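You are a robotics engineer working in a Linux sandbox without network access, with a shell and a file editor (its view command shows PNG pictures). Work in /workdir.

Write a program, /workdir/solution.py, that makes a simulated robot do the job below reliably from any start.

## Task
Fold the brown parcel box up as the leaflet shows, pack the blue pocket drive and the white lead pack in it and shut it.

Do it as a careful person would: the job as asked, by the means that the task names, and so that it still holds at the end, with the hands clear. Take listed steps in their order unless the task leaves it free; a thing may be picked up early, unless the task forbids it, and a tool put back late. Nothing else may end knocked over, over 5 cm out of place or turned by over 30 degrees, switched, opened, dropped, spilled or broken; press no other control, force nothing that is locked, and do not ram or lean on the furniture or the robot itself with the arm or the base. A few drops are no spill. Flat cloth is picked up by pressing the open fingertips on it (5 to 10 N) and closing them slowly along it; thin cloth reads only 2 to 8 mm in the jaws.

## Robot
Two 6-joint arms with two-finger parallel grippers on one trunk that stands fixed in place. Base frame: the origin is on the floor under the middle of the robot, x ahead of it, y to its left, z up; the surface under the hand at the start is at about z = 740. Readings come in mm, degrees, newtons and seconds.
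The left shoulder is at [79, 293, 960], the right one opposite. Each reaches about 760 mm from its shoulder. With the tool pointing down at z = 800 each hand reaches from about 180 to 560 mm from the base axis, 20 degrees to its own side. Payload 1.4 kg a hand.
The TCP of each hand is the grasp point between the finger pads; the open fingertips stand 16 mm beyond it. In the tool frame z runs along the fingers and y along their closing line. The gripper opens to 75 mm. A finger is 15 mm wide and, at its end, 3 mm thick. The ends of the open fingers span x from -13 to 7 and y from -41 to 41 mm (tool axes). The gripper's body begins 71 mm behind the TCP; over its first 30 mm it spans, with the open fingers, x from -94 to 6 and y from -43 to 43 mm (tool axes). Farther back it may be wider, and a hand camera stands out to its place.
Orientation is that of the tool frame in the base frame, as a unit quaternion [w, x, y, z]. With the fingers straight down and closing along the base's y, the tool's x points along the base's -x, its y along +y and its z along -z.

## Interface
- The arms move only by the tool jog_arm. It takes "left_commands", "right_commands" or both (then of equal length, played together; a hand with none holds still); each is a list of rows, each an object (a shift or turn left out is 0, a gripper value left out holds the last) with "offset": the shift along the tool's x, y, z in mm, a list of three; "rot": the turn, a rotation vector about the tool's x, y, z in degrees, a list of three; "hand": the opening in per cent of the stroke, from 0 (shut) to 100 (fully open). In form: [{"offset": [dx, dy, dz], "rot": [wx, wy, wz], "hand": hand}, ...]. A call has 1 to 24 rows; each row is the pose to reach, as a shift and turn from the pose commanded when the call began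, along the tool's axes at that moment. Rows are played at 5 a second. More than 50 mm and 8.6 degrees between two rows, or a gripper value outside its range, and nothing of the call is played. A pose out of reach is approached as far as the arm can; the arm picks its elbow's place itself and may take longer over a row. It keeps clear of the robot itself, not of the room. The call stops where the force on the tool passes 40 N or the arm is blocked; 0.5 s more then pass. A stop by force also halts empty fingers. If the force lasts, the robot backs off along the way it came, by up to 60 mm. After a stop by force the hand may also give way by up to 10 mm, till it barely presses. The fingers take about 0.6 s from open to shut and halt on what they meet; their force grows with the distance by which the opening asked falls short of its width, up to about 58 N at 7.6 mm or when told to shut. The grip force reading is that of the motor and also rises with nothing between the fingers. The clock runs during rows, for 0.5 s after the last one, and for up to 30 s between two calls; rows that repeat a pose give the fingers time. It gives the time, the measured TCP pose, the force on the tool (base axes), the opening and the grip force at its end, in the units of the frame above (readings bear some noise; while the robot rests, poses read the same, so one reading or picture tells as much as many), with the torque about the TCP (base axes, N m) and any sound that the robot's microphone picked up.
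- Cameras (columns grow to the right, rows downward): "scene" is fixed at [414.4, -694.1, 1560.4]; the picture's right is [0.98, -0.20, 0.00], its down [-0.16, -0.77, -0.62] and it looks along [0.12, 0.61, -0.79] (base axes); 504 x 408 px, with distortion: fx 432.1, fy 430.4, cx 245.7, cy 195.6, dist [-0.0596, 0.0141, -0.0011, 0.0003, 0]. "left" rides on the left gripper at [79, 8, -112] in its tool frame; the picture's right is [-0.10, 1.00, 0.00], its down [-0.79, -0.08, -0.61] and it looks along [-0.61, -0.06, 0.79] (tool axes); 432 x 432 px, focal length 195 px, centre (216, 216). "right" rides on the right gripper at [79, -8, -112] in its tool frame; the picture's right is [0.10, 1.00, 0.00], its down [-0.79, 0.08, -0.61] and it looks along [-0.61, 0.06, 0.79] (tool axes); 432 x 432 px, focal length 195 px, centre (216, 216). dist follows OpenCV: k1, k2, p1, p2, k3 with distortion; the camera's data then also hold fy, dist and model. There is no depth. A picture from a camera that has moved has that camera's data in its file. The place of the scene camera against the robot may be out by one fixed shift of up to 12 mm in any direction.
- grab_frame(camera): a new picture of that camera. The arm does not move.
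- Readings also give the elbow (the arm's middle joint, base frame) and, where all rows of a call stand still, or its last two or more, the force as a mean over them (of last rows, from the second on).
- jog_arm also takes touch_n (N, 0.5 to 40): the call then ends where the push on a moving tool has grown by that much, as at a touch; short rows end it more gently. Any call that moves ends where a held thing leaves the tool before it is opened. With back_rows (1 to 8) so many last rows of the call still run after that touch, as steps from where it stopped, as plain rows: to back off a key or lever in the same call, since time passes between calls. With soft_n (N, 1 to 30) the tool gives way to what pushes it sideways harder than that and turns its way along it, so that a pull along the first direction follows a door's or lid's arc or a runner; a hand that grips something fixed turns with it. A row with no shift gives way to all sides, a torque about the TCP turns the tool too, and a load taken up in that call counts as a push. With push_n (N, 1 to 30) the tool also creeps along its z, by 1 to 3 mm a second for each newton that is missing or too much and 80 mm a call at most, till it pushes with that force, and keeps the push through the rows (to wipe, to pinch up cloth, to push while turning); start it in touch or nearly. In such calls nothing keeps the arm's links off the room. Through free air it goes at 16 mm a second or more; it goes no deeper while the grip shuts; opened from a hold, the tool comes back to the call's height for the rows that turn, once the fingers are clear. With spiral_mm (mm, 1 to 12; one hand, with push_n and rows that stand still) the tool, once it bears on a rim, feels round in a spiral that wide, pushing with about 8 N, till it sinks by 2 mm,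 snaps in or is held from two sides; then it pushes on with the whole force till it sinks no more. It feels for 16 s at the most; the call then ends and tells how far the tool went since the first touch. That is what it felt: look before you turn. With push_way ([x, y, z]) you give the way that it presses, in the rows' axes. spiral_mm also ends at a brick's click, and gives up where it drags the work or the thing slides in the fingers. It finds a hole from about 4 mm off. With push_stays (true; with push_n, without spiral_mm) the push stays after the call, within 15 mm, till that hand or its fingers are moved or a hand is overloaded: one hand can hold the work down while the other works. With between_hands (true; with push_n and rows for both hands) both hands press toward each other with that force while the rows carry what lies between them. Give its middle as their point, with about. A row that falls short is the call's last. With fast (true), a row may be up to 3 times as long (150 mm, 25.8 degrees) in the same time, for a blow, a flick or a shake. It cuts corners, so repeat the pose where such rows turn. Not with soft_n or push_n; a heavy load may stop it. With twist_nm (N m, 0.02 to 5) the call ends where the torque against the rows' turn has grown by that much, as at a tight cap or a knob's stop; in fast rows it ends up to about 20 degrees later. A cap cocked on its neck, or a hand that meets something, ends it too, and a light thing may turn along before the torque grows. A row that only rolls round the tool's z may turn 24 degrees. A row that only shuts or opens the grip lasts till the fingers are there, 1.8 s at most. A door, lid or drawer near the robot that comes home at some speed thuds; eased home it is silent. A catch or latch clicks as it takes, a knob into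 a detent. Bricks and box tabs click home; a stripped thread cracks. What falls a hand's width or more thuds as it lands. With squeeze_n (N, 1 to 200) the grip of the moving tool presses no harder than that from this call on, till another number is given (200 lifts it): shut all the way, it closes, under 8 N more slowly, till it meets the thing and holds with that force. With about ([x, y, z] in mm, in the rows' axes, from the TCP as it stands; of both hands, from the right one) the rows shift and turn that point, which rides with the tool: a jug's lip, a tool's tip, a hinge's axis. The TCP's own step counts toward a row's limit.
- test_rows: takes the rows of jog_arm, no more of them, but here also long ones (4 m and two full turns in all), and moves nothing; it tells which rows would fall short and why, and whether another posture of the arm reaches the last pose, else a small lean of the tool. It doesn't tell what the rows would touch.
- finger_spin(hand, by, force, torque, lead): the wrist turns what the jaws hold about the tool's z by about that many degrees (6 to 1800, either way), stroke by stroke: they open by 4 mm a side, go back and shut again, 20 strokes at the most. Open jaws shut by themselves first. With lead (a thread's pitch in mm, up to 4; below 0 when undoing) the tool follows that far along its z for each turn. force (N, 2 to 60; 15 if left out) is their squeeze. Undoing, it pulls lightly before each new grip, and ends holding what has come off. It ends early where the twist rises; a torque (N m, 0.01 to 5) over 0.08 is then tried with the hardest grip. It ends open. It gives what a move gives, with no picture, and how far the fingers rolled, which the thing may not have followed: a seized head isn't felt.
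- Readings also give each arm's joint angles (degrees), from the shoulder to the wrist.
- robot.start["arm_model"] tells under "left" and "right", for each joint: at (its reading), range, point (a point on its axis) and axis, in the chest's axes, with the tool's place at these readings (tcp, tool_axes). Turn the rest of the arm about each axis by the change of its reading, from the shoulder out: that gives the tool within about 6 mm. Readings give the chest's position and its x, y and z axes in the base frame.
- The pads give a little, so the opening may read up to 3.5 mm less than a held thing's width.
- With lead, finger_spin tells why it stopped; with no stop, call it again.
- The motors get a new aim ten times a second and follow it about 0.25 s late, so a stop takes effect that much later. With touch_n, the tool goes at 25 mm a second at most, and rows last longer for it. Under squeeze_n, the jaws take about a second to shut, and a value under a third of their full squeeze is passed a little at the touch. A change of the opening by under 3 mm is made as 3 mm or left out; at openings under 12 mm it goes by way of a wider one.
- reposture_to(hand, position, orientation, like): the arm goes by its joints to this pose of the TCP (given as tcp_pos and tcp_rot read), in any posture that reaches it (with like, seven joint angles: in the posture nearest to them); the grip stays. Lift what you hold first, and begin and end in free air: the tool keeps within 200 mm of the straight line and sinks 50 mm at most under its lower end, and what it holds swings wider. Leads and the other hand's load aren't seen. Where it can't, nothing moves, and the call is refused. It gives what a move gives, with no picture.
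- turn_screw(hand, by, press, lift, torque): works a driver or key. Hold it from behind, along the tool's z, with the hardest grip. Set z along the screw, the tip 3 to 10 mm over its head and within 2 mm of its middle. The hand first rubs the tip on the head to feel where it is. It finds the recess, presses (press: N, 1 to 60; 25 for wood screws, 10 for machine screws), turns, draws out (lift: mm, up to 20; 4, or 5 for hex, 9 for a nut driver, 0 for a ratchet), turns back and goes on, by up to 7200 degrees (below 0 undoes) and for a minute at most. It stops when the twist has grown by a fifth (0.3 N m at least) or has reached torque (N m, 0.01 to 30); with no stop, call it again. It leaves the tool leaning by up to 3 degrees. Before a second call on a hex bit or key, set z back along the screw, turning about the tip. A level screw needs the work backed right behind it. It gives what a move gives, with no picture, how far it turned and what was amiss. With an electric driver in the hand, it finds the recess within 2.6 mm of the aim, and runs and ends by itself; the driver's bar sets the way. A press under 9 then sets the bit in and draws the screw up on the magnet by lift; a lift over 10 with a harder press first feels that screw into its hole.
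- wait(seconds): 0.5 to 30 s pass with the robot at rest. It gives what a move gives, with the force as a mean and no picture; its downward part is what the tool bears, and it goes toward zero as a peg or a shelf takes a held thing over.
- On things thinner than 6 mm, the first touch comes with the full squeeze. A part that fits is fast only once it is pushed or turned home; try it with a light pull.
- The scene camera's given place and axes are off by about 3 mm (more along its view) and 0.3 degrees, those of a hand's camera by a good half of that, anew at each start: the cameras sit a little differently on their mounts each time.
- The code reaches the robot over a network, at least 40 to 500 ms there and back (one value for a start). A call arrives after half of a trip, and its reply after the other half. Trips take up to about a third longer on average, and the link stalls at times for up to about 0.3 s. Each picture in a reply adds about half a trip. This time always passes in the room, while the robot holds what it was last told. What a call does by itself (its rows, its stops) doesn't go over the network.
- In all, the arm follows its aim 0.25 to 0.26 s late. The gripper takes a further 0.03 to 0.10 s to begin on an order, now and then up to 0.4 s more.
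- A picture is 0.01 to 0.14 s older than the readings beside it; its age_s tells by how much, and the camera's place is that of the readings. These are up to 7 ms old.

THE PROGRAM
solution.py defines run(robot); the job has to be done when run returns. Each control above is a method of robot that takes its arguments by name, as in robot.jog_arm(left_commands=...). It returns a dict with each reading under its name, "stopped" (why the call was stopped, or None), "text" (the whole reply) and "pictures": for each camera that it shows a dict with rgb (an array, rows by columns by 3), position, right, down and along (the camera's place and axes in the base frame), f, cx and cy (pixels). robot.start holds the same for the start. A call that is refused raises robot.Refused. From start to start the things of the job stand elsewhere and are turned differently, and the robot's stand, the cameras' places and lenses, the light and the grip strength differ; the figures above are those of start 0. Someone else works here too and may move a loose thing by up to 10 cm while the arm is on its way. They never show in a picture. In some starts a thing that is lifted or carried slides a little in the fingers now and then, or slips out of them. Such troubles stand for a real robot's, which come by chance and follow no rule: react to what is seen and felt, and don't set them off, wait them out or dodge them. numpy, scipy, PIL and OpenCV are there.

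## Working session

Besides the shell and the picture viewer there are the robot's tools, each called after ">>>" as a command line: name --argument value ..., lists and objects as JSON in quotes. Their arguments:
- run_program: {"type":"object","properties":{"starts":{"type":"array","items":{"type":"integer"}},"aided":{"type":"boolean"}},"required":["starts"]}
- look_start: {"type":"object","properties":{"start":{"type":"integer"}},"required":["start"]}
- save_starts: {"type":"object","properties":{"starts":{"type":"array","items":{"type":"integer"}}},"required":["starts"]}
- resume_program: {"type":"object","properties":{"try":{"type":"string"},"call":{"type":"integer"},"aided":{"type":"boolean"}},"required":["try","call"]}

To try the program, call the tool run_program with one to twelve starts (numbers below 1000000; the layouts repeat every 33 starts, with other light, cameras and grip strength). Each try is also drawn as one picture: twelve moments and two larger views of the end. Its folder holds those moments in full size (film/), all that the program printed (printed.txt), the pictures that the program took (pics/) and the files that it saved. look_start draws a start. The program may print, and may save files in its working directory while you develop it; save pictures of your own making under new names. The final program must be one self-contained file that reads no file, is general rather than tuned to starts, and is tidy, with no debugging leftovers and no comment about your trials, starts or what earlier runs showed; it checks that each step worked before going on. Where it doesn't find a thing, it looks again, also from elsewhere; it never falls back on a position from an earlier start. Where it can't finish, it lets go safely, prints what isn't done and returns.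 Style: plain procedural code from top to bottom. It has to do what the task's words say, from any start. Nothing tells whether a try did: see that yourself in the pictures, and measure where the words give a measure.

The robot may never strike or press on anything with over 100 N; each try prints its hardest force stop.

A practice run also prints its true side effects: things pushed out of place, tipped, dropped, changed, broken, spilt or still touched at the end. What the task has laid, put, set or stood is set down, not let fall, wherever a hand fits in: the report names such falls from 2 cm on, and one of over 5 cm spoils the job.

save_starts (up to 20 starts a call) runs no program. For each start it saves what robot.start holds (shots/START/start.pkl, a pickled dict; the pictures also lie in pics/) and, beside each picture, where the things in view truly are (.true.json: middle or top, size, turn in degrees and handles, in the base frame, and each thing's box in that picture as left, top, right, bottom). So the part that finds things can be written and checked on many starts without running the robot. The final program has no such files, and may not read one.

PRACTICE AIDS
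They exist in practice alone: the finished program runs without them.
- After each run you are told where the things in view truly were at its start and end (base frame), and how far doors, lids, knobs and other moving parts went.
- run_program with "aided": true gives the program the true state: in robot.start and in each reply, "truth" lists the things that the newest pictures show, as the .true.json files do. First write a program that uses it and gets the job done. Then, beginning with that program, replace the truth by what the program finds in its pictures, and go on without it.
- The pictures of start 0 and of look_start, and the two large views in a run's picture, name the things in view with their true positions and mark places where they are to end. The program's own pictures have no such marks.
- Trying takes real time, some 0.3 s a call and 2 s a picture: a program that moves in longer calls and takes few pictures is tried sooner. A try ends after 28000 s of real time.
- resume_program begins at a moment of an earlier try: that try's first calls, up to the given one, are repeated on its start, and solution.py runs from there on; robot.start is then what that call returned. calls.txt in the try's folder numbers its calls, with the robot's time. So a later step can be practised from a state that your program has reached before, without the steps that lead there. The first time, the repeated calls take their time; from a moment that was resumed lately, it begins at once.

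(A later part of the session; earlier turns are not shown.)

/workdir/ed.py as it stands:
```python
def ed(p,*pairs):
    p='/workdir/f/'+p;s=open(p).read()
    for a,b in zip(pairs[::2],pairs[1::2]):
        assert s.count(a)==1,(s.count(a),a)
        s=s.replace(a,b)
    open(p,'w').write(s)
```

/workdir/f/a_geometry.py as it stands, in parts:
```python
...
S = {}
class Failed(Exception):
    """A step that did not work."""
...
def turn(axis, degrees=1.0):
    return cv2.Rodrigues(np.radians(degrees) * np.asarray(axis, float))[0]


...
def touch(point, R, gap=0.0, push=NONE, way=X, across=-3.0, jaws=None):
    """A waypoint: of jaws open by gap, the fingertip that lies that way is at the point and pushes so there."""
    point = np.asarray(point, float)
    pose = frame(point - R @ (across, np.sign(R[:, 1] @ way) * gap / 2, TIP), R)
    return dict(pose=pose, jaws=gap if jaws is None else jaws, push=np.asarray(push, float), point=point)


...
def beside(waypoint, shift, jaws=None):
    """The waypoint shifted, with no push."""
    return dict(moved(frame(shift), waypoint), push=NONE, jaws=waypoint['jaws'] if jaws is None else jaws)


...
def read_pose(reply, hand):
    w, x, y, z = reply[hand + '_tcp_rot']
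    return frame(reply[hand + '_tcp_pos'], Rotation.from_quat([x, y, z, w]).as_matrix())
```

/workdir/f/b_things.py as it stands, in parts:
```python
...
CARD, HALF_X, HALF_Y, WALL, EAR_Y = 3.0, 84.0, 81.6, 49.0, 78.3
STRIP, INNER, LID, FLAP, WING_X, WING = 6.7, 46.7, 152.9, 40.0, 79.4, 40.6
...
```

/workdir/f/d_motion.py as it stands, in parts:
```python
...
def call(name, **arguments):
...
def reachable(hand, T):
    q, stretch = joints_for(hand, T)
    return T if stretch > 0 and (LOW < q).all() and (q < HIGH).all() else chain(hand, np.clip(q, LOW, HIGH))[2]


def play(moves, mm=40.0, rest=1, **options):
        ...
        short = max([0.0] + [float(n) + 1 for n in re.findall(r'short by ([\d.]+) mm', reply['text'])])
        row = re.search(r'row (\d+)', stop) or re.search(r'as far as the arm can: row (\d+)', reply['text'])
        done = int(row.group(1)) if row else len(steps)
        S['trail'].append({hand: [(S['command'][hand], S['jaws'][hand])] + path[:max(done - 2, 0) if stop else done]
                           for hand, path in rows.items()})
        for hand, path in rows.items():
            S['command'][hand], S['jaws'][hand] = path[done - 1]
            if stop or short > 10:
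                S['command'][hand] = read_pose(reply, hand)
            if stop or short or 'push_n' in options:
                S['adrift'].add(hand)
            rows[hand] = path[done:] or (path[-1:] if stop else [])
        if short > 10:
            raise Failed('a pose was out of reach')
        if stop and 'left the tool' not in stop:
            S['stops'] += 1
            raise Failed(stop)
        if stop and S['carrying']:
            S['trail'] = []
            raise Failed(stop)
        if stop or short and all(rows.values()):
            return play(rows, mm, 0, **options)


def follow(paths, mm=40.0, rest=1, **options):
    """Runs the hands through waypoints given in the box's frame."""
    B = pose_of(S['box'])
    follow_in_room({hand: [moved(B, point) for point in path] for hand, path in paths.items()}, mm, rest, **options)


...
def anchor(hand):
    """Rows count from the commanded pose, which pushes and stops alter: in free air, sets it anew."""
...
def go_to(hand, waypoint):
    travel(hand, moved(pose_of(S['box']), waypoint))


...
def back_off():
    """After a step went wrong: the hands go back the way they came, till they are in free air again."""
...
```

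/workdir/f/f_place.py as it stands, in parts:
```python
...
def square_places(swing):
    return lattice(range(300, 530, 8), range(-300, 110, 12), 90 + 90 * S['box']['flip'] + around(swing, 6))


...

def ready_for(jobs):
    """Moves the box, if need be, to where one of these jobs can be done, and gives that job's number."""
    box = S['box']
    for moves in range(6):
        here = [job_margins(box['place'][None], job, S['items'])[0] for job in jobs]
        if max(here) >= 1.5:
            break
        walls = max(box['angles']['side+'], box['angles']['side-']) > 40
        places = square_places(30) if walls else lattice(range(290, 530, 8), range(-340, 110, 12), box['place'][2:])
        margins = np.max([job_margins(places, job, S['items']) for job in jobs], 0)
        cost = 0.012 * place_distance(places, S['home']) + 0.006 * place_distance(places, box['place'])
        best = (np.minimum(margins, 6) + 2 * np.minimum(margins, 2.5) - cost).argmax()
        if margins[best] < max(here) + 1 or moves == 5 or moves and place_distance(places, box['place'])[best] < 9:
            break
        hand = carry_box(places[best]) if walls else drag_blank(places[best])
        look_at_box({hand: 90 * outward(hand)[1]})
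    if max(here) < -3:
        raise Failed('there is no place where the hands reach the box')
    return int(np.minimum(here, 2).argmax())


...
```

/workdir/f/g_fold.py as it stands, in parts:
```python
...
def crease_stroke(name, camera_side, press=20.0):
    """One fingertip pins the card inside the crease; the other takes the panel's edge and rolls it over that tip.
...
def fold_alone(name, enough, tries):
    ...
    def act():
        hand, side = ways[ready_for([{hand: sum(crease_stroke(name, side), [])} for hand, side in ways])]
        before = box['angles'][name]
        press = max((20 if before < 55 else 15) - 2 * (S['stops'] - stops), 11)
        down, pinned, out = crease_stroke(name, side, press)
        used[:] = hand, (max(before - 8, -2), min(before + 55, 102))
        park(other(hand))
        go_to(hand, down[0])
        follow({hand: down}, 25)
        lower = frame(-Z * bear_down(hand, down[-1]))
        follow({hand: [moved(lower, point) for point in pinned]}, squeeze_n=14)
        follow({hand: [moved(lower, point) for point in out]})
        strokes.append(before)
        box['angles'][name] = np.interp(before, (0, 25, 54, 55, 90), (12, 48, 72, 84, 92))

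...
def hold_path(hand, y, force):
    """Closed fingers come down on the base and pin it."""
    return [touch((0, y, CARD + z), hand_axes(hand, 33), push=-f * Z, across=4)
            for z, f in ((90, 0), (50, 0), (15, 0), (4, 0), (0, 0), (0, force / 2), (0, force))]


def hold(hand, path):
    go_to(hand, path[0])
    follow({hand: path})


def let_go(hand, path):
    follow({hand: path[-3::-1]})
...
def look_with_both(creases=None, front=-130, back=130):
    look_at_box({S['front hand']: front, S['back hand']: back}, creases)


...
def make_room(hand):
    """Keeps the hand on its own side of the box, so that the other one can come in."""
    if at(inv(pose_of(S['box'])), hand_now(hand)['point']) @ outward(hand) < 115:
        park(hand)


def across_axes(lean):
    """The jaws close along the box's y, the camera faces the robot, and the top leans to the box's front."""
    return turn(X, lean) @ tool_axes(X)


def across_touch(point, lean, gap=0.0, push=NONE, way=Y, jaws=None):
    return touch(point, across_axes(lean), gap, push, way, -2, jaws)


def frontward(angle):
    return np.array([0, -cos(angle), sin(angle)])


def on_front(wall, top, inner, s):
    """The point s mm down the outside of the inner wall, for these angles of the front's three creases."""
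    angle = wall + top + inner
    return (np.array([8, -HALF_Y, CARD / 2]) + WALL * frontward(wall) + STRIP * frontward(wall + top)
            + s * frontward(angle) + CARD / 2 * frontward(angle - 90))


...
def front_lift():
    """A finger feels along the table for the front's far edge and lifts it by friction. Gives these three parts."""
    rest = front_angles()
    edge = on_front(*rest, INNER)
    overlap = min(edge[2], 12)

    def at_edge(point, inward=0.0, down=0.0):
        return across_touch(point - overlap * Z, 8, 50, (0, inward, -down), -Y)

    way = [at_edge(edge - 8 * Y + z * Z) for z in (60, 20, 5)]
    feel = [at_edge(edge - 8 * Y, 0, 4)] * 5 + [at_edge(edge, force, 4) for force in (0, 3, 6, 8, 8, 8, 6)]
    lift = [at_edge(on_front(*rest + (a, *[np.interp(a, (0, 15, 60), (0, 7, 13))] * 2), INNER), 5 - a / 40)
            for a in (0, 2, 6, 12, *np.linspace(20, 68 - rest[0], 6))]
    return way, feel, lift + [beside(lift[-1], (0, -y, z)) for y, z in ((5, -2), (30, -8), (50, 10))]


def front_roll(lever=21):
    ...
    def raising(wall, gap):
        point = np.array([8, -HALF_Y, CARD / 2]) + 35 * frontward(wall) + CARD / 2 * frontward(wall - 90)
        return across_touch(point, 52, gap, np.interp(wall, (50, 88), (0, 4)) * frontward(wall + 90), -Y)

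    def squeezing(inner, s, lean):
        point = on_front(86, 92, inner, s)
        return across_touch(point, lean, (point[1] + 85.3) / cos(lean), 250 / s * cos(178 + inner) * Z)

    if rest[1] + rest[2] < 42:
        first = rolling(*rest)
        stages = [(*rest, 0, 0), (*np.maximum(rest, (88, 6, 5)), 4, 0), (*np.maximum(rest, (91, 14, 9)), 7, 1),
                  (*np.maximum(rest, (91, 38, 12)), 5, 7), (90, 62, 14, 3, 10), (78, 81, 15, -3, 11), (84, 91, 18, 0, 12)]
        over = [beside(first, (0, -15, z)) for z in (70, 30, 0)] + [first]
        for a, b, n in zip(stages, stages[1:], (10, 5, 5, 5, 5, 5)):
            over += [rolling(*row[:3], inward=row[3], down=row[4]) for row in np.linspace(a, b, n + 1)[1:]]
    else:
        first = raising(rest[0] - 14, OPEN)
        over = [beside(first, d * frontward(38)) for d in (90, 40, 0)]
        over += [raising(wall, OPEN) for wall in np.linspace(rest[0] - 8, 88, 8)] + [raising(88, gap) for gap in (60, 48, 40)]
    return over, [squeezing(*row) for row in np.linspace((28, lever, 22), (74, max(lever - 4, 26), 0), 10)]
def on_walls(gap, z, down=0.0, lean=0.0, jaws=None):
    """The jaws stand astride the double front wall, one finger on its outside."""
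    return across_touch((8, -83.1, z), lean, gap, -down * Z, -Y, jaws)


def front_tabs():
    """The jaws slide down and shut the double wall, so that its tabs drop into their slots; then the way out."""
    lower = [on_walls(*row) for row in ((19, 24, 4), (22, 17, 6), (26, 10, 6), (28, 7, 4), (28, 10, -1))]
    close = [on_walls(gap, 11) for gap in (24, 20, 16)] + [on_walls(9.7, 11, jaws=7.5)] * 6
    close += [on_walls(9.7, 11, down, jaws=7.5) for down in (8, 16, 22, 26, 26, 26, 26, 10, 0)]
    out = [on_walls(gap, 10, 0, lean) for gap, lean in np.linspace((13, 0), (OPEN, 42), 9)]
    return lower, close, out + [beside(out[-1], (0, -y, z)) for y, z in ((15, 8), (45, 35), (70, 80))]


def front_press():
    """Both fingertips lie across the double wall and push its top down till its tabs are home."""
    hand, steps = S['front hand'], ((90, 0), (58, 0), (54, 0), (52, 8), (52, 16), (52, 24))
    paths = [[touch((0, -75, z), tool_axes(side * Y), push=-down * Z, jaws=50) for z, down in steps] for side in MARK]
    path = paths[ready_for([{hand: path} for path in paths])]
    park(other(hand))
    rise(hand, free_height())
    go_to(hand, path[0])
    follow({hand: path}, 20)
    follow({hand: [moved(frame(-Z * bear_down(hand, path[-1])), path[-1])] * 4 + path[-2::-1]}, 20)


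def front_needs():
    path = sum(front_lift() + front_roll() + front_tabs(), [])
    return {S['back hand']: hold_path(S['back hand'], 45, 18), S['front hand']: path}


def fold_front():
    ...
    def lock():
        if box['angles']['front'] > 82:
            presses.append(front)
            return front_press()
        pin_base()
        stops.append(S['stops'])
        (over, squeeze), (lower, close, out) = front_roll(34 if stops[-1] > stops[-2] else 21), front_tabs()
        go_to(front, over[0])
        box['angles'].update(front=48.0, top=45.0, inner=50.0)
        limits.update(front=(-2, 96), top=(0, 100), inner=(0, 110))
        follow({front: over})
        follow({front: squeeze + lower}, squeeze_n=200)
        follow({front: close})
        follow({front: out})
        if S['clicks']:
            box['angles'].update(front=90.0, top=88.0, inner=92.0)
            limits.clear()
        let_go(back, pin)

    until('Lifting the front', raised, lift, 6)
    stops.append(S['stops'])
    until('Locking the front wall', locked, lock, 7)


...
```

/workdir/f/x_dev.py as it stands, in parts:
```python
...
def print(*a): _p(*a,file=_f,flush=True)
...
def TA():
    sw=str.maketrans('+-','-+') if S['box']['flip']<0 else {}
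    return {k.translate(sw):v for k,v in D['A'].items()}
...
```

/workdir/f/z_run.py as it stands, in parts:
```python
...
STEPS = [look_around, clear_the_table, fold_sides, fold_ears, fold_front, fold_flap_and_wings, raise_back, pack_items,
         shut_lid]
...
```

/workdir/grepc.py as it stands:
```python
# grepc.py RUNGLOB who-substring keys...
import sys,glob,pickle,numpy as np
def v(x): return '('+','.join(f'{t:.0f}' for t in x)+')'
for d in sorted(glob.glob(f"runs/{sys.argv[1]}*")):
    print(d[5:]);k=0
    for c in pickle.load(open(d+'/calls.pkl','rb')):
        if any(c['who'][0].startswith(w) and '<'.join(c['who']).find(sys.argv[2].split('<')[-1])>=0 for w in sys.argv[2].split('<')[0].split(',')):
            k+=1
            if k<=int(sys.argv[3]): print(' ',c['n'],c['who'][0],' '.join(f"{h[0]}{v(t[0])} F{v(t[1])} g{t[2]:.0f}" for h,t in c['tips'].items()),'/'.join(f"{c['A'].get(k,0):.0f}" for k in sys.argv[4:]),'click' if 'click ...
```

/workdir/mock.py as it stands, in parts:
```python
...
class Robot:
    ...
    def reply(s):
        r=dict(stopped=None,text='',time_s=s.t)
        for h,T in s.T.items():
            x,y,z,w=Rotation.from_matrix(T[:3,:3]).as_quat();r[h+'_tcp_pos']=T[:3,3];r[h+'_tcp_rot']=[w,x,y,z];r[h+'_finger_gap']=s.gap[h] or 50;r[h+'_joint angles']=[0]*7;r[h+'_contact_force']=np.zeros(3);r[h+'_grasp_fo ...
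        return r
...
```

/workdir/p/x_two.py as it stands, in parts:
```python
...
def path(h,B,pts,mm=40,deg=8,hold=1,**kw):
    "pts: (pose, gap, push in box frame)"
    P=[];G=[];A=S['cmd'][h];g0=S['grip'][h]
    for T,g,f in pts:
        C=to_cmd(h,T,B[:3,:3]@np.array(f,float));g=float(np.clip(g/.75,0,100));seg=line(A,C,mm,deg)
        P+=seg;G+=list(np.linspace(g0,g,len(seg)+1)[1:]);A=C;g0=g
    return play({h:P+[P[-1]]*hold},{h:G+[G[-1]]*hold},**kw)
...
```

View /workdir/runs/074_start55/film.png

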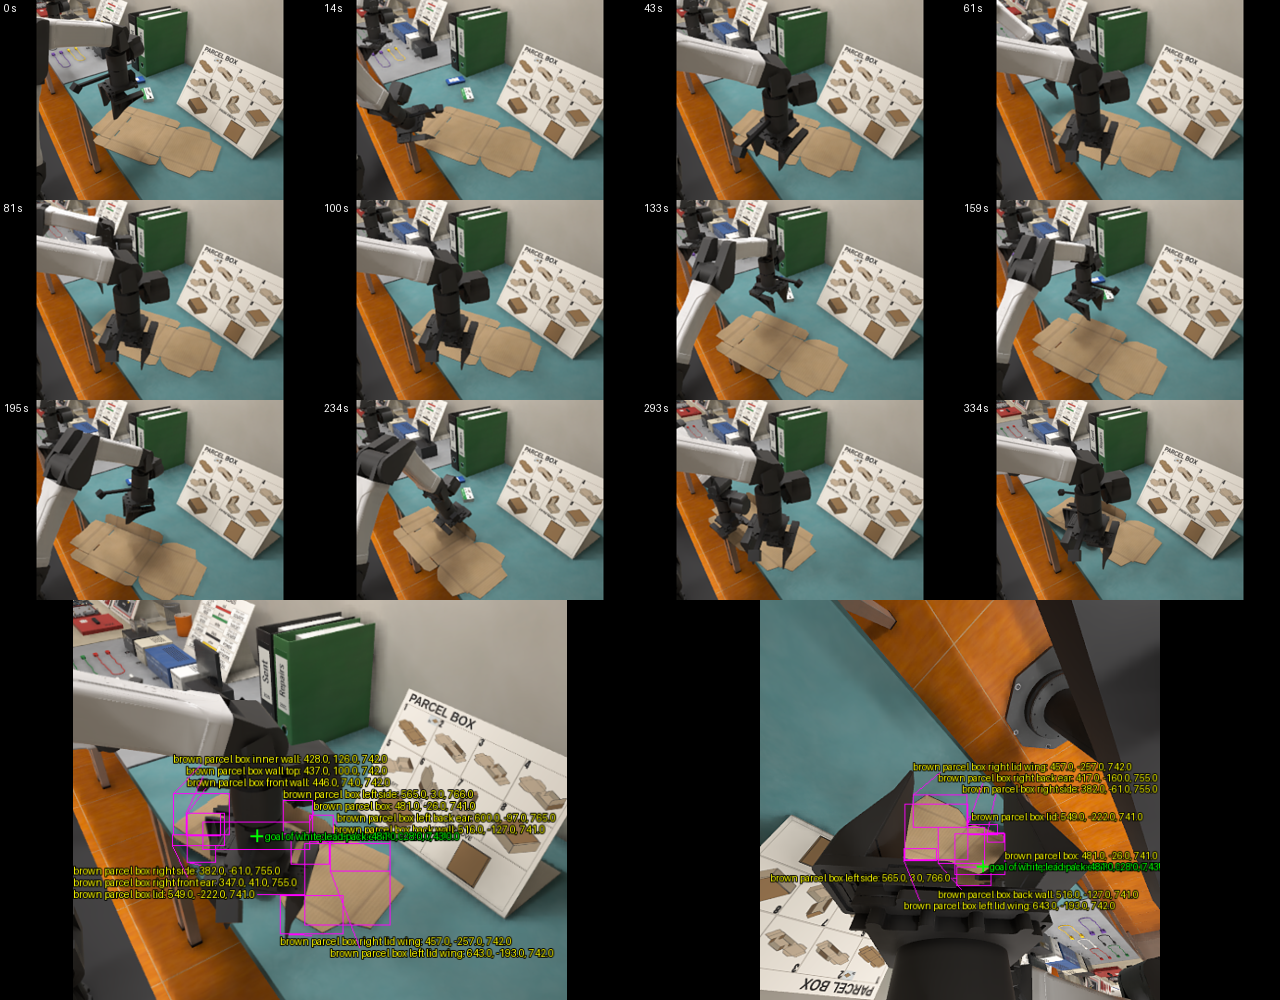

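```bash
cd /workdir; python3 grepc.py '07[34]_*' 'lift<fold_front' 6 front top inner | sed 's/lift:1[0-9]*//' | tr '\n' ' ' | sed 's/07[34]_start/\n/g' | cut -c1-330; echo; grep calibrated runs/074_start37/out.txt; grep -A8 '== 4' runs/074_start37/out.txt
```

```text
33   363  l(6,-167,7) F(1,0,1) g50 0/0/0     364  l(5,-156,1) F(0,-5,9) g50 0/0/0     365  l(6,-124,107) F(-5,3,0) g50 0/-0/-0     376  l(8,-166,8) F(2,-1,2) g50 0/-0/-0     377  l(8,-155,2) F(-3,-4,7) g50 0/-0/-0     378  l(6,-126,105) F(-4,1,1) g50 31/1/1   
34   337  l(8,-166,11) F(3,-1,1) g50 0/-0/-0     338  l(6,-154,1) F(-0,-6,7) g50 0/-0/-0     339  l(6,-123,106) F(-4,1,-0) g50 30/1/1   
35   284  l(8,-166,9) F(0,0,2) g50 0/-0/-0     285  l(8,-155,3) F(-2,-5,6) g50 0/-0/-0     286  l(8,-124,109) F(-3,2,-1) g50 0/-0/-0     297  l(8,-167,9) F(-2,1,0) g50 0/-0/-0     298  l(7,-156,4) F(-5,-3,6) g50 0/-0/-0     299  l(9,-125,107) F(-7,3,1) g50 30/1/1   
41   373  r(7,-167,9) F(0,0,2) g50 0/-0/0     374  r(5,-156,1) F(-2,-5,5) g50 0/-0/0     375  r(8,-124,107) F(-0,-1,-1) g50 3/-1/-1     386  r(8,-168,9) F(-1,1,1) g50 3/-1/-1     387  r(7,-156,1) F(-1,-3,7) g50 3/-1/-1     388  r(9,-125,102) F(1,0,-1) g50 28/2/1   
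49   363  l(8,-166,10) F(0,-1,3) g50 0/0/-0     364  l(8,-154,2) F(-0,-5,6) g50 0/0/-0     365  l(8,-123,107) F(0,1,-1) g50 0/-0/-0     376  l(7,-167,9) F(6,-2,3) g50 0/-0/-0     377  l(6,-154,2) F(-3,-5,7) g50 0/-0/-0     378  l(6,-123,106) F(-2,1,-1) g50 0/-0/-0   
53   321  l(7,-168,9) F(0,-1,2) g50 0/-0/-0     322  l(6,-157,3) F(2,-4,6) g50 0/-0/-0     323  l(8,-125,110) F(0,-0,-0) g50 0/0/0     336  l(7,-167,9) F(2,1,2) g50 0/0/0     337  l(7,-156,4) F(-1,-6,5) g50 0/0/0     338  l(9,-125,106) F(0,-0,-2) g50 30/1/1   
55 
58   300  l(7,-167,9) F(-4,2,-0) g50 0/-0/-0     301  l(8,-154,3) F(-1,-6,7) g50 0/-0/-0     302  l(7,-124,106) F(-3,1,-1) g50 0/-0/-0     313  l(8,-166,11) F(-1,1,1) g50 0/-0/-0     314  l(7,-154,3) F(-4,-4,7) g50 0/-0/-0     315  l(7,-123,106) F(-5,1,0) g50 0/-0/-0   
33   270  l(8,-168,10) F(-1,1,1) g50 0/-0/-0     271  l(7,-156,2) F(-5,-3,8) g50 0/-0/-0     272  l(6,-125,108) F(-7,4,-1) g50 0/0/0     292  l(6,-166,11) F(0,-1,2) g50 0/0/0     293  l(5,-155,2) F(-4,-3,6) g50 0/0/0     294  l(4,-123,103) F(-3,2,-0) g50 31/1/1   
37   248  l(7,-167,9) F(5,-1,2) g50 0/-0/-0     249  l(6,-156,4) F(-5,-3,4) g50 0/-0/-0     250  l(6,-125,110) F(-2,1,-1) g50 0/-0/-0     261  l(6,-167,10) F(0,-0,1) g50 0/-0/-0     262  l(7,-155,4) F(0,-4,7) g50 0/-0/-0     263  l(7,-124,107) F(-1,0,-2) g50 0/-0/-0   
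38   244  l(7,-166,9) F(1,1,2) g50 0/-0/-0     245  l(7,-157,3) F(1,-4,6) g50 0/-0/-0     246  l(7,-125,108) F(-5,2,-1) g50 31/1/1   
39   277  l(7,-168,8) F(-0,1,2) g50 0/-0/-0     278  l(7,-156,2) F(-1,-5,7) g50 0/-0/-0     279  l(6,-124,108) F(-0,-0,-2) g50 31/1/1   
40   284  l(5,-165,10) F(4,-3,2) g50 0/-0/-0     285  l(5,-155,3) F(-3,-4,6) g50 0/-0/-0     286  l(5,-125,109) F(-5,3,0) g50 31/1/1   
41   286  r(7,-168,10) F(-0,0,1) g50 0/-0/-0     287  r(6,-156,1) F(2,-5,6) g50 0/-0/-0     288  r(7,-126,106) F(-1,-0,-2) g50 30/1/1   
42   242  l(8,-166,9) F(-0,1,0) g50 0/-0/-0     243  l(8,-155,4) F(3,-7,6) g50 0/-0/-0     244  l(7,-125,108) F(-5,2,-0) g50 28/1/1   
43   295  l(7,-168,9) F(3,-2,2) g50 0/-0/-0     296  l(5,-156,3) F(-4,-3,6) g50 0/-0/-0     297  l(7,-125,108) F(-3,2,-1) g50 0/-0/0     308  l(7,-167,10) F(2,-1,1) g50 0/-0/0     309  l(6,-155,3) F(2,-8,6) g50 0/-0/0     310  l(6,-124,109) F(-2,1,-2) g50 0/-0/-0   
44   246  l(7,-166,10) F(-4,2,-0) g50 0/-0/-0     247  l(8,-155,2) F(3,-8,8) g50 0/-0/-0     248  l(6,-123,106) F(-3,2,0) g50 0/-0/-0     259  l(8,-167,10) F(-1,-0,2) g50 0/-0/-0     260  l(6,-154,2) F(3,-7,6) g50 0/-0/-0     261  l(8,-126,105) F(-3,2,-0) g50 30/1/1   
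45   264  l(6,-166,9) F(1,-1,2) g50 1/-0/-0     265  l(6,-156,2) F(3,-7,7) g50 1/0/0     266  l(6,-122,107) F(-4,3,-1) g50 32/1/1   
53   286  l(7,-168,9) F(1,0,1) g50 0/-0/0     287  l(6,-157,3) F(-4,-5,7) g50 0/-0/0     288  l(8,-126,109) F(-0,-0,-2) g50 31/1/1   
55 

calibrated t 102.4 off [ 5.  -3.2 -0.7] n rrrrrrrrllllllll mis [3. 2. 3. 2. 2. 2. 2. 3. 3. 1. 1. 2. 4. 1. 2. 2.]
== 4 fold_front call 240 t 507.9 be+:92 be-:93 fe+:92 fe-:92 s+:82 s-:83
244 t511 look [ 382 -102  171] err [-1.3 -0.5  0. ] F=1(0)
257 t537 look [ 382 -101  171] err [-0.6  0.1  0.1] F=3(0) T=-4(-0)
270 t563 look [ 382 -101  171] err [-0.5 -0.1  0.1] F=3(0) T=-6(-0)
283 t589 look [ 382 -101  171] err [-0.5  0.1  0.1] F=3(0) T=-6(-0)
297 t617 look [ 382 -101  171] err [-0.7  0.2  0. ] F=3(0) T=-6(-0)
310 t643 look [ 383 -101  171] err [-0.3 -0.3  0. ] F=3(0) T=-6(-0)
324 t670 look [ 383 -101  171] err [-0.3  0.6  0.1] F=3(0) T=-6(-0)
FAILED Lifting the front did not work be+:92 be-:93 fe+:92 fe-:92 s+:82 s-:82
```

```bash
cd /workdir
python3 - <<'E'
from ed import ed
ed('g_fold.py',
"(90, 62, 14, 3, 10), (78, 81, 15, -3, 11), (84, 91, 18, 0, 12)]","(90, 62, 14, 3, 10), (81, 78, 15, -2, 9), (87, 90, 18, 1, 10)]",
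"hand, side = ways[ready_for([{hand: sum(crease_stroke(name, side), [])} for hand, side in ways])]",
"hand, side = ways[ready_for([{hand: sum(crease_stroke(name, side), [])} for hand, side in ways], 5)]",
"""    go_to(hand, path[0])
    follow({hand: path})


def let_go""","""    go_to(hand, path[0])
    follow({hand: path}, 20)


def let_go""",
"return (np.array([8, -HALF_Y, CARD / 2]) + WALL * frontward(wall)","return (np.array([-10, -HALF_Y, CARD / 2]) + WALL * frontward(wall)",
"point = np.array([8, -HALF_Y, CARD / 2]) + 35 * frontward(wall)","point = np.array([-10, -HALF_Y, CARD / 2]) + 35 * frontward(wall)",
"across_touch((8, -83.1, z), lean","across_touch((-10, -83.1, z), lean",
"for a in (0, 2, 6, 12, *np.linspace(20, 68 - rest[0], 6))]","for a in (*np.linspace(-0.6, 2, 10), 3, 5, 8, 13, *np.linspace(20, 68 - rest[0], 6))]",
'''    """The jaws slide down and shut the double wall, so that its tabs drop into their slots; then the way out."""''',
'''    """The jaws slide down and shut the double wall over its slots. Gives these two parts and the way out."""''',
"""    close += [on_walls(9.7, 11, down, jaws=7.5) for down in (8, 16, 22, 26, 26, 26, 26, 10, 0)]
""","",
'''def front_press():
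''','''def tab_press():
    """While the front hand keeps the double wall shut, the back hand pushes its top down. Gives the way there too."""
    def on_top(y, z, down=0.0):
        return touch((64, y, z), across_axes(-56) @ turn(Y, -10), push=-down * Z)

    shares = (0, 0.3, 0.6, 0.8, 1, 1, 1, 1, 1, 0.6, 0.2, 0)
    return ([on_top(y, z) for y, z in ((20, 120), (-45, 85), (-80, 66), (-80, 59))],
            {S['back hand']: [on_top(-80, 55, 20 * share) for share in shares],
             S['front hand']: [on_walls(9.7, 11, 22 * share, jaws=7.5) for share in shares]})


def front_press():
''',
"""    return {S['back hand']: hold_path(S['back hand'], 45, 18), S['front hand']: path}""",
"""    way, press = tab_press()
    return {S['back hand']: hold_path(S['back hand'], 45, 18) + way + press[S['back hand']], S['front hand']: path}""",
"""        follow({front: close})
        follow({front: out})
        if S['clicks']:
            box['angles'].update(front=90.0, top=88.0, inner=92.0)
            limits.clear()
        let_go(back, pin)
""","""        follow({front: close})
        let_go(back, pin)
        go_to(back, way[0])
        follow({back: way}, 25)
        follow(press)
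        follow({back: way[::-1]}, 25)
        follow({front: out})
        if S['clicks']:
            box['angles'].update(front=90.0, top=88.0, inner=92.0)
            limits.clear()
""",
"""        go_to(front, over[0])
        box['angles'].update(front=48.0""","""        way, press = tab_press()
        go_to(front, over[0])
        box['angles'].update(front=48.0""")
ed('f_place.py',
"def ready_for(jobs):","def ready_for(jobs, spare=1.5):",
"if max(here) >= 1.5:","if max(here) >= spare:",
"places = square_places(30) if walls","places = square_places(42) if walls",
"(np.minimum(margins, 6) + 2 * np.minimum(margins, 2.5) - cost)","(np.minimum(margins, spare + 4.5) + 2 * np.minimum(margins, spare + 1) - cost)",
"return int(np.minimum(here, 2).argmax())","return int(np.minimum(here, spare + 0.5).argmax())")
ed('d_motion.py',
"""        if short > 10:
            raise Failed('a pose was out of reach')""","""        if short > 10:
            for hand in rows:
                anchor(hand)
            raise Failed('a pose was out of reach')""",
"""        S['command'][hand] = read_pose(reply, hand)
        S['adrift'].discard(hand)
        with suppress(Failed):
            call('reposture_to', hand=hand, position=list(reply[hand + '_tcp_pos']),
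                 orientation=list(reply[hand + '_tcp_rot']), like=list(reply[hand + '_joint angles']))""",
"""        T = S['command'][hand] = reachable(hand, read_pose(reply, hand))
        S['adrift'].discard(hand)
        with suppress(Failed):
            call('reposture_to', hand=hand, position=T[:3, 3].tolist(), like=list(reply[hand + '_joint angles']),
                 orientation=np.roll(Rotation.from_matrix(T[:3, :3]).as_quat(), 1).tolist())""")
E
cat mock.py; cat f/h_items.py
```

```text
# mock.py STATEFILE... : runs the plan from state1 with no physics and no vision; lists reach trouble
import sys,glob,pickle,os,time
for f in sorted(glob.glob('/workdir/f/*.py')):
    if '/x_' not in f: exec(compile(open(f).read(),f,'exec'))
np.set_printoptions(suppress=True,linewidth=200,precision=0)
V=os.environ.get('V')
class Robot:
    class Refused(Exception): pass
    def __init__(s): s.T=dict(S['command']);s.t=0;s.gap={h:75 for h in HANDS};s.n=0
    def reply(s):
        r=dict(stopped=None,text='',time_s=s.t)
        for h,T in s.T.items():
            x,y,z,w=Rotation.from_matrix(T[:3,:3]).as_quat();r[h+'_tcp_pos']=T[:3,3];r[h+'_tcp_rot']=[w,x,y,z];r[h+'_finger_gap']=s.gap[h] or 50;r[h+'_joint angles']=[0]*7;r[h+'_contact_force']=np.zeros(3);r[h+'_grasp_force']=0
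        return r
    def reposture_to(s,**k): s.t+=1;return s.reply()
    def jog_arm(s,**k):
        for h in HANDS:
            rows=k.get(h+'_commands')
            if not rows: continue
            assert len(rows)<=24;A=s.T[h];prev=A
            for r in rows:
                T=A@frame(r['offset'],turn(r['rot']));d,a=apart(prev,T);assert d<=50 and a<=8.6,(d,a);prev=T
            s.T[h]=prev;s.gap[h]=rows[-1]['hand']*.75;n=len(rows)
        s.t+=n*.2+.8;s.n+=1;return s.reply()
def who():
    fr=sys._getframe(2);w=[]
    while fr and len(w)<3:
        if fr.f_code.co_name not in('play','follow','follow_in_room','until','<lambda>','<listcomp>','<dictcomp>','go_to'): w.append(fr.f_code.co_name+':'+str(fr.f_lineno))
        fr=fr.f_back
    return '<'.join(w)
_cf=command_for;bad={}
def command_for(h,w):
    m=reach_margin(h,w['pose'])
    if m<-.5: k=h[0]+':'+who();bad[k]=min(bad.get(k,0),round(float(m)))
    return _cf(h,w)
def shoot(c): S['robot'].t+=.5;S['pics']=S.get('pics',0)+1;return {}
def follow_box(v,c,r):
    a=S['box']['angles']
    if 'front' in c and a['front']<5: a['front']+=3 if a['front']<2 else 31
    if a['front']==48: a.update(front=90,top=90,inner=90);S['clicks']=2
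    return True
def follow_item(i,v): return True
_take=take
def take(i,h,*a):
    try: _take(i,h,*a)
    except Failed as e:
        if 'rightly' not in str(e): raise
    i['thick0']=i['thick']
def wrap(n):
    f=globals()[n]
    def w(*a):
        r=f(*a);log.append(f"{n[:5]}{(a[0]['place'] if isinstance(a[0],dict) else S['box']['place']).round().astype(int)}");return r
    globals()[n]=w
for n in('carry_box','drag_blank','move_item','pull_nearer'): wrap(n)
_rf=ready_for
def ready_for(jobs):
    k=_rf(jobs);m=job_margins(S['box']['place'][None],jobs[k],S['items'])[0]
    if m<1.5: log.append(f'!m{m:.0f}')
    return k
files={}
for d in sorted(glob.glob('/workdir/runs/*/state1.pkl')): files[int(d.split('start')[1].split('/')[0])]=d
for i in ([int(a) for a in sys.argv[1:]] or sorted(k for k in files if k<33)):
    S.clear();S.update(pickle.load(open(files[i],'rb'))['S']);S['adrift']=set();S['stops']=0;S['trail']=[];S['robot']=Robot();S['reply']=S['robot'].reply();log=[];bad.clear();t0=time.time()
    S['box']={**new_box(),'place':S['box']['place']}
    S['items']=[{**new_item(*a),'place':it['place']} for it,a in zip(S['items'],(('lead pack','white',100,50,20),('pocket drive','blue',98,54,17)))]
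    S['box']['flip']=1.0 if cos(S['box']['place'][2])<0 else -1.0;S['front hand'],S['back hand']=HANDS[::int(S['box']['flip'])]
    try:
        for k,step in enumerate(STEPS[1:]):
            log.append(f'|{k+1}');step()
            if k==0: log.append(f"home{S['home'].astype(int)}")
    except Failed as e: log.append('FAILED '+str(e))
    print(i,re.sub(' +',' ',' '.join(log)).replace('[ ','['),bad or '','t',round(S['robot'].t),'pics',S['pics'],'cpu',round(time.time()-t0))
# ---------------------------------------------------------------- the items

def grip_on(item, side, lean):
    """The waypoint that takes the item across its width, in the item's frame."""
    return touch((0, 4 * side, item['floor'] + 5 + lean / 10), tool_axes(side * Y, lean), jaws=2 * item['half'][0] + 16)


def choose_grip(item):
    """The best margin of reach, with the hand, the camera's side and the lean that give it."""
    box, options = at(pose_of(S['box']), points_of(S['box'])), []
    for lean in (20, 28, 10):
        for hand in HANDS:
            for side in MARK:
                grip = moved(pose_of(item), grip_on(item, side, lean))
                poses = np.array([beside(grip, z * Z)['pose'] for z in (0, 80)])
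                room = np.linalg.norm(spread_over(poses, TOOL_CORNERS)[..., None, :] - box, axis=-1).min() - 30
                options.append((min(reach_margin(hand, poses).min(), max(room / 3, 2.5), 5), hand, side, lean))
    return max(options, key=lambda option: option[0])


def follow_item(item, view):
    """Updates the item's place from the view, if it fits; the item may lie on the table or on the card."""
    view = dict(view, table=view['table'] + view['card'])
    for reach in (16, 120):
        trial = dict(item)
        search_place([view], trial, reach, reach / 2)
        if fit_outline([view], trial, (8, 4, 3))[0] > 0.75:
            item['place'] = trial['place']
            return True
    return False


def look_at_item(item):
    hand = min(HANDS, key=lambda hand: np.linalg.norm(arm_base(hand)[:2] - item['place'][:2]) - 100 * SIDE[hand])
    park(other(hand))
    view = view_from(hand, pose_of(item)[:3, 3] + 20 * SIDE[hand] * Y, SIDE[hand] * Y, free_height())
    if not follow_item(item, view):
        find_item(item)


def pull_nearer(item):
    """Lays a fingertip on an item that no grip reaches and draws it toward the left arm."""
    top = pose_of(item)[:3, 3] + item['thick'] * Z
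    way = unit(np.array([330, 230, top[2]]) - top)
    back = unit((arm_base('left') - top) * (1, 1, 0))
    options = [('left', touch(top, turn(np.cross(Z, back), tilt) @ tool_axes(turn(Z, swing) @ back)))
               for tilt in (30, 40, 50, 60) for swing in (90, -90)]
    for distance in (min(130, np.linalg.norm(top[:2] - (330, 230))), 90, 60, 40):
        path = at(pose_of(item), points_of(item))[:, None] + np.outer(np.linspace(0, distance, 6), way)
        if all(gap_to(rest, path).min() > 5 for rest in S['items'] if rest is not item) and drag(options, distance * way):
            item['place'] = item['place'] + 0.9 * distance * way
            return look_at_item(item)
    raise Failed(f"the {item['name']} cannot be reached")


def within_reach(item):
    for _ in range(4):
        if choose_grip(item)[0] > 2:
            break
        look_at_item(item)
        if choose_grip(item)[0] <= 2:
            pull_nearer(item)
    return choose_grip(item)[1:]


def take(item, hand, side, lean):
    """Comes over the item, looks where it lies now, and takes it."""
    grip = grip_on(item, side, lean)
    park(other(hand))
    for _ in range(3):
        aim = pose_of(item)
        over = moved(aim, beside(grip, 80 * Z, OPEN))
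        rise(hand, free_height())
        travel(hand, above(hand, over, free_height()))
        follow_in_room({hand: [over]})
        if not follow_item(item, shoot(hand)):
            find_item(item)
            raise Failed(f"the {item['name']} lay elsewhere")
        if apart(aim, pose_of(item))[0] < 15:
            break
    grip = moved(pose_of(item), grip)
    if reach_margin(hand, grip['pose']) < 0:
        raise Failed(f"the {item['name']} lay out of that grip's reach")
    follow_in_room({hand: [beside(grip, z * Z) for z in (60, 35, 35, 15, 4, 0)]}, 30)
    follow_in_room({hand: [dict(grip, jaws=0)] * 6}, squeeze_n=25)
    if not -6 < S['reply'][hand + '_finger_gap'] - 2 * item['half'][0] < 3:
        raise Failed(f"the {item['name']} is not rightly in the fingers")


def item_way(item, hand, grip, goal):
    """Waypoints that carry the gripped item to just over the goal, level, and no higher than what it passes needs."""
    start = pose_of(item)
    spin = bearing(*(goal[:3, :3] @ start[:3, :3].T)[1::-1, 0])
    shares = np.linspace(0, 1, int(np.linalg.norm(goal[:2, 3] - start[:2, 3]) / 20) + 6)
    ways = [[frame(np.append((start + t * (goal - start))[:2, 3], TABLE), turn(Z, t * angle) @ start[:3, :3]) for t in shares]
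            for angle in (spin, spin - 360 * np.sign(spin))]
    way = max(ways, key=lambda way: reach_margin(hand, np.array([frame(60 * Z) @ T @ grip['pose'] for T in way])).min())
    own = np.vstack([points_of(item) * (1, 1, 0), at(grip['pose'], TOOL_CORNERS) - 20 * Z])
    others = np.vstack([at(pose_of(thing), points_of(thing)) + thing['thick'] / 2 * Z
                        for thing in [S['box']] + S['items'] if thing is not item])
    heights = []
    for T in way:
        offsets = others - at(T, own)[:, None]
        heights.append(max([18.0, *(offsets[np.linalg.norm(offsets[..., :2], axis=-1) < 35, 2] + 12)]))
    heights = [max(heights[max(k - 1, 0):k + 2]) for k in range(len(way))]
    return [moved(frame(z * Z) @ T, dict(grip, jaws=0, push=1.5 * Z)) for T, z in zip(way, heights)]


def move_item(item, hand, side, lean, goal):
    """Takes the item and sets it down with its underside's middle at the goal (a frame in the room)."""
    take(item, hand, side, lean)
    grip = grip_on(item, side, lean)
    way = item_way(item, hand, grip, goal)
    end = moved(goal @ frame(-item['floor'] * Z), dict(grip, jaws=0))
    height = way[-1]['point'][2] - end['point'][2]
    S['carrying'] = True
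    follow_in_room({hand: way + [beside(end, height * Z)]}, 25)
    if S['reply'][hand + '_finger_gap'] < item['thick'] / 2:
        forget_trail(hand)
        raise Failed(f"the {item['name']} slipped out of the fingers")
    follow_in_room({hand: [beside(end, 8 * Z), beside(end, 3 * Z), end, dict(end, push=-2 * Z)]}, 15)
    S['carrying'] = False
    jaws = 2 * item['half'][0] + 7
    follow_in_room({hand: [beside(end, z * Z, jaws) for z in (0, 0, 0, 0, 15, 30, 85)]})
    item['place'] = np.array([*goal[:2, 3], bearing(goal[1, 0], goal[0, 0])])


def set_aside(item, zone):
    """Moves an item that lies in the zone of the work (points in the room) to the nearest free spot outside it."""
    def done():
        return gap_to(item, zone).min() > 14

    def act():
        hand, side, lean = within_reach(item)
        if done():
            return
        places = lattice(range(230, 600, 15), range(60, 440, 15), range(0, 360, 15))
        frames, grip = on_table(places), grip_on(item, side, lean)
        spots = spread_over(frames, points_of(item) * (1.4, 1.1, 0))
        margins = [reach_margin(hand, frame(z * Z) @ frames @ grip['pose']) for z in (0, 80)]
        margins += [charted('footing', spots).min(1) / 2]
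        margins += [(gap_to(rest, spots).min(1) - 15) / 3 for rest in S['items'] if rest is not item]
        busy = np.vstack([zone, at(pose_of(S['box']), points_of(S['box']))])
        margins.append([((np.abs(at(inv(T), busy)[:, :2]) - item['half']).max(1).min() - 20) / 3 for T in frames])
        best = (np.minimum(np.min(margins, 0), 7) - 0.004 * place_distance(places, item['place'])).argmax()
        move_item(item, hand, side, lean, frames[best])

    until(f"Setting the {item['name']} aside", done, act, 4)


def berth(item, s):
    """Where the item is let down in the box: along that side wall, tipped so that the finger clears the wall."""
    return frame((s * (62 - item['half'][0]), 4, CARD + item['half'][0] * sin(8)), turn(Y, -8 * s))


def packed(item):
    corners = at(inv(pose_of(S['box'])) @ pose_of(item), item['points'])
    return np.abs(corners[:, 0]).max() < 73 and -62 < corners[:, 1].min() and corners[:, 1].max() < 72


def pack_item(item, s):
    box, tried = S['box'], []

    def done():
        if tried:
            hand = tried[-1]
            view = view_of_box(hand, 40 * outward(hand)[1])
            follow_box([view], {}, 16)
            if not follow_item(item, view):
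                find_item(item)
            item['floor'] = CARD * (np.abs(at(inv(pose_of(box)), pose_of(item)[:3, 3])[:2]).max() < HALF_Y)
        return packed(item)

    def act():
        hand, side, lean = within_reach(item)
        inside = berth(item, s) @ frame(R=turn(Z, 0 if side * outward(hand)[1] > 0 else 180))
        end = moved(inside, grip_on(item, side, lean))
        ready_for([{hand: [beside(end, 70 * Z), end]}])
        tried.append(hand)
        move_item(item, hand, side, lean, pose_of(box) @ inside @ np.diag([box['flip'], 1, 1, 1]))
        item['floor'] = CARD

    until(f"Packing the {item['name']}", done, act, 5)
```

```bash
cd /workdir; sed -i 's/^def ready_for(jobs):/def ready_for(jobs,spare=1.5):/; s/k=_rf(jobs);/k=_rf(jobs,spare);/; s/if m<1.5: log/if m<spare: log/' mock.py; python3 - <<'E'
from ed import ed
ed('g_fold.py',"INNER), 5 - a / 40)","INNER), 5.5 - a / 35)")
E
(python3 mock.py 33 37 41 49 53 55 > /tmp/m1 2>&1 & python3 mock.py 58 38 43 45 3 44 > /tmp/m2 2>&1; wait); cat /tmp/m1 /tmp/m2
```

```text
33 |1 home[396 -84 180] |2 drag_[386 -112 167] |3 carry[396 -84 180] |4 |5 |6 |7 move_[433 -88 0] pull_[559 139 115] move_[361 -88 0] |8 carry[396 -84 174]  t 992 pics 73 cpu 5
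37 |1 home[388 -84 180] |2 |3 carry[388 -84 180] |4 |5 |6 |7 move_[425 -88 0] move_[353 -88 0] |8  t 963 pics 69 cpu 4
41 |1 home[388 -96 0] |2 drag_[378 -112 356] carry[356 -108 354] |3 carry[388 -96 360] |4 |5 carry[380 -108 366] |6 carry[364 -48 348] |7 move_[401 -52 -12] move_[331 -37 -12] |8  t 1044 pics 73 cpu 11
49 |1 move_[545 285 180] home[468 0 180] |2 drag_[458 -220 171] carry[468 -276 222] carry[452 -276 222] carry[452 108 222] !m4 |3 carry[484 12 186] carry[460 0 174] carry[484 0 174] carry[460 0 186] |4 carry[468 0 180] |5 carry[516 -24 168] carry[500 -24 168] !m4 carry[508 -72 162] carry[516 -48 162] !m2 !m2 |6 carry[468 -24 186] |7 move_[505 -24 6] pull_[569 188 170] pull_[454 208 170] move_[434 -32 -174] |8 carry[468 0 180]  t 1463 pics 88 cpu 41
53 |1 move_[260 375 15] move_[455 375 105] home[372 96 180] |2 drag_[322 68 190] carry[372 96 174] carry[348 96 180] |3 carry[380 96 180] |4 |5 carry[372 96 174] |6 carry[372 0 186] |7 move_[409 0 6] move_[338 -8 6] |8  t 1099 pics 76 cpu 18
55 |1 home[436 -48 180] |2 drag_[402 -172 210] carry[406 -98 213] carry[412 12 216] carry[404 12 222] |3 carry[436 -48 180] |4 |5 carry[492 -84 162] carry[476 -72 162] |6 carry[436 -48 180] |7 pull_[530 134 155] move_[473 -52 0] move_[401 -52 0] |8  t 1151 pics 78 cpu 20
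58 |1 move_[470 285 165] move_[575 225 15] home[444 -24 180] |2 drag_[410 -112 180] carry[452 -132 144] carry[452 -156 138] carry[420 48 222] |3 carry[444 -24 180] |4 |5 carry[468 -24 168] carry[484 -60 162] |6 carry[452 -48 180] |7 move_[489 -52 0] move_[417 -52 0] |8  t 1213 pics 78 cpu 23
38 |1 move_[485 195 150] home[388 -84 180] |2 drag_[394 -124 154] |3 carry[388 -84 180] |4 |5 |6 |7 move_[425 -88 0] move_[353 -88 0] |8 carry[388 -84 174]  t 995 pics 72 cpu 7
43 |1 home[380 -96 180] |2 |3 carry[380 -96 180] |4 |5 |6 |7 move_[417 -100 0] move_[345 -100 0] |8 carry[380 -96 174]  t 940 pics 70 cpu 5
45 |1 move_[440 195 60] home[396 -84 180] |2 drag_[370 -100 180] carry[388 -108 180] carry[364 -96 174] carry[380 -120 162] |3 carry[396 -84 180] |4 |5 |6 |7 move_[433 -88 0] move_[361 -88 0] |8 carry[396 -84 174]  t 1037 pics 75 cpu 20
3 |1 move_[350 345 15] move_[500 300 75] home[396 -84 0] |2 drag_[394 -100 19] carry[380 -120 12] |3 carry[396 -84 0] |4 |5 carry[396 -84 6] |6 carry[388 -48 -12] |7 move_[425 -52 -12] move_[355 -37 -12] |8  t 1123 pics 75 cpu 15
44 |1 home[388 -120 180] |2 drag_[402 -136 169] |3 carry[388 -120 180] |4 |5 |6 |7 move_[425 -124 0] pull_[534 183 140] move_[353 -124 0] |8 carry[388 -96 174]  t 999 pics 73 cpu 5
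```

```bash
cd /workdir; cat > f/x_e7.py <<'E'
def lift_trials():
    front,back=S['front hand'],S['back hand'];pin=hold_path(back,45,18)
    ready_for([front_needs()]);look_with_both(None,-160);make_room(front);hold(back,pin);res={}
    edge=on_front(0,0,0,INNER)
    for rep in range(2):
        for v,(lean,slow,force,pn,down) in dict(A=(8,0,5,4,4),B=(8,1,5.5,4,4),C=(8,1,5.5,0,4),D=(-4,1,5.5,4,4),E=(8,1,8,2,2)).items():
            def at_edge(point,inward=0.,down=0.): return across_touch(point-1.5*Z,lean,50,(0,inward,-down),-Y)
            way=[at_edge(edge-8*Y+z*Z) for z in (30,20,5)]
            feel=[at_edge(edge-8*Y,0,down)]*5+[at_edge(edge,f,down) for f in (0,3,6,8,8,8,max(6,force))]
            up=[at_edge(on_front(a,0,0,INNER),force) for a in ((*np.linspace(-.6,2,10),3,5,6) if slow else (0,2,6))]
            go_to(front,way[0]);follow({front:way},25,0);follow({front:feel},**({'push_n':pn} if pn else {}))
            follow({front:up});res.setdefault(v,[]).append(round(TA()['front']+TA()['top']/2+TA()['inner']/2))
            follow({front:[beside(up[-1],(0,-8,-4)),way[1]]})
    print('LIFTS',res);let_go(back,pin)
def fold_front_():
    try: lift_trials()
    except Failed as e: print('trials failed',e);back_off()
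    fold_front()
STEPS[4]=fold_front_
E
python3 mk.py extra=e7
```

```text
(no output)
```

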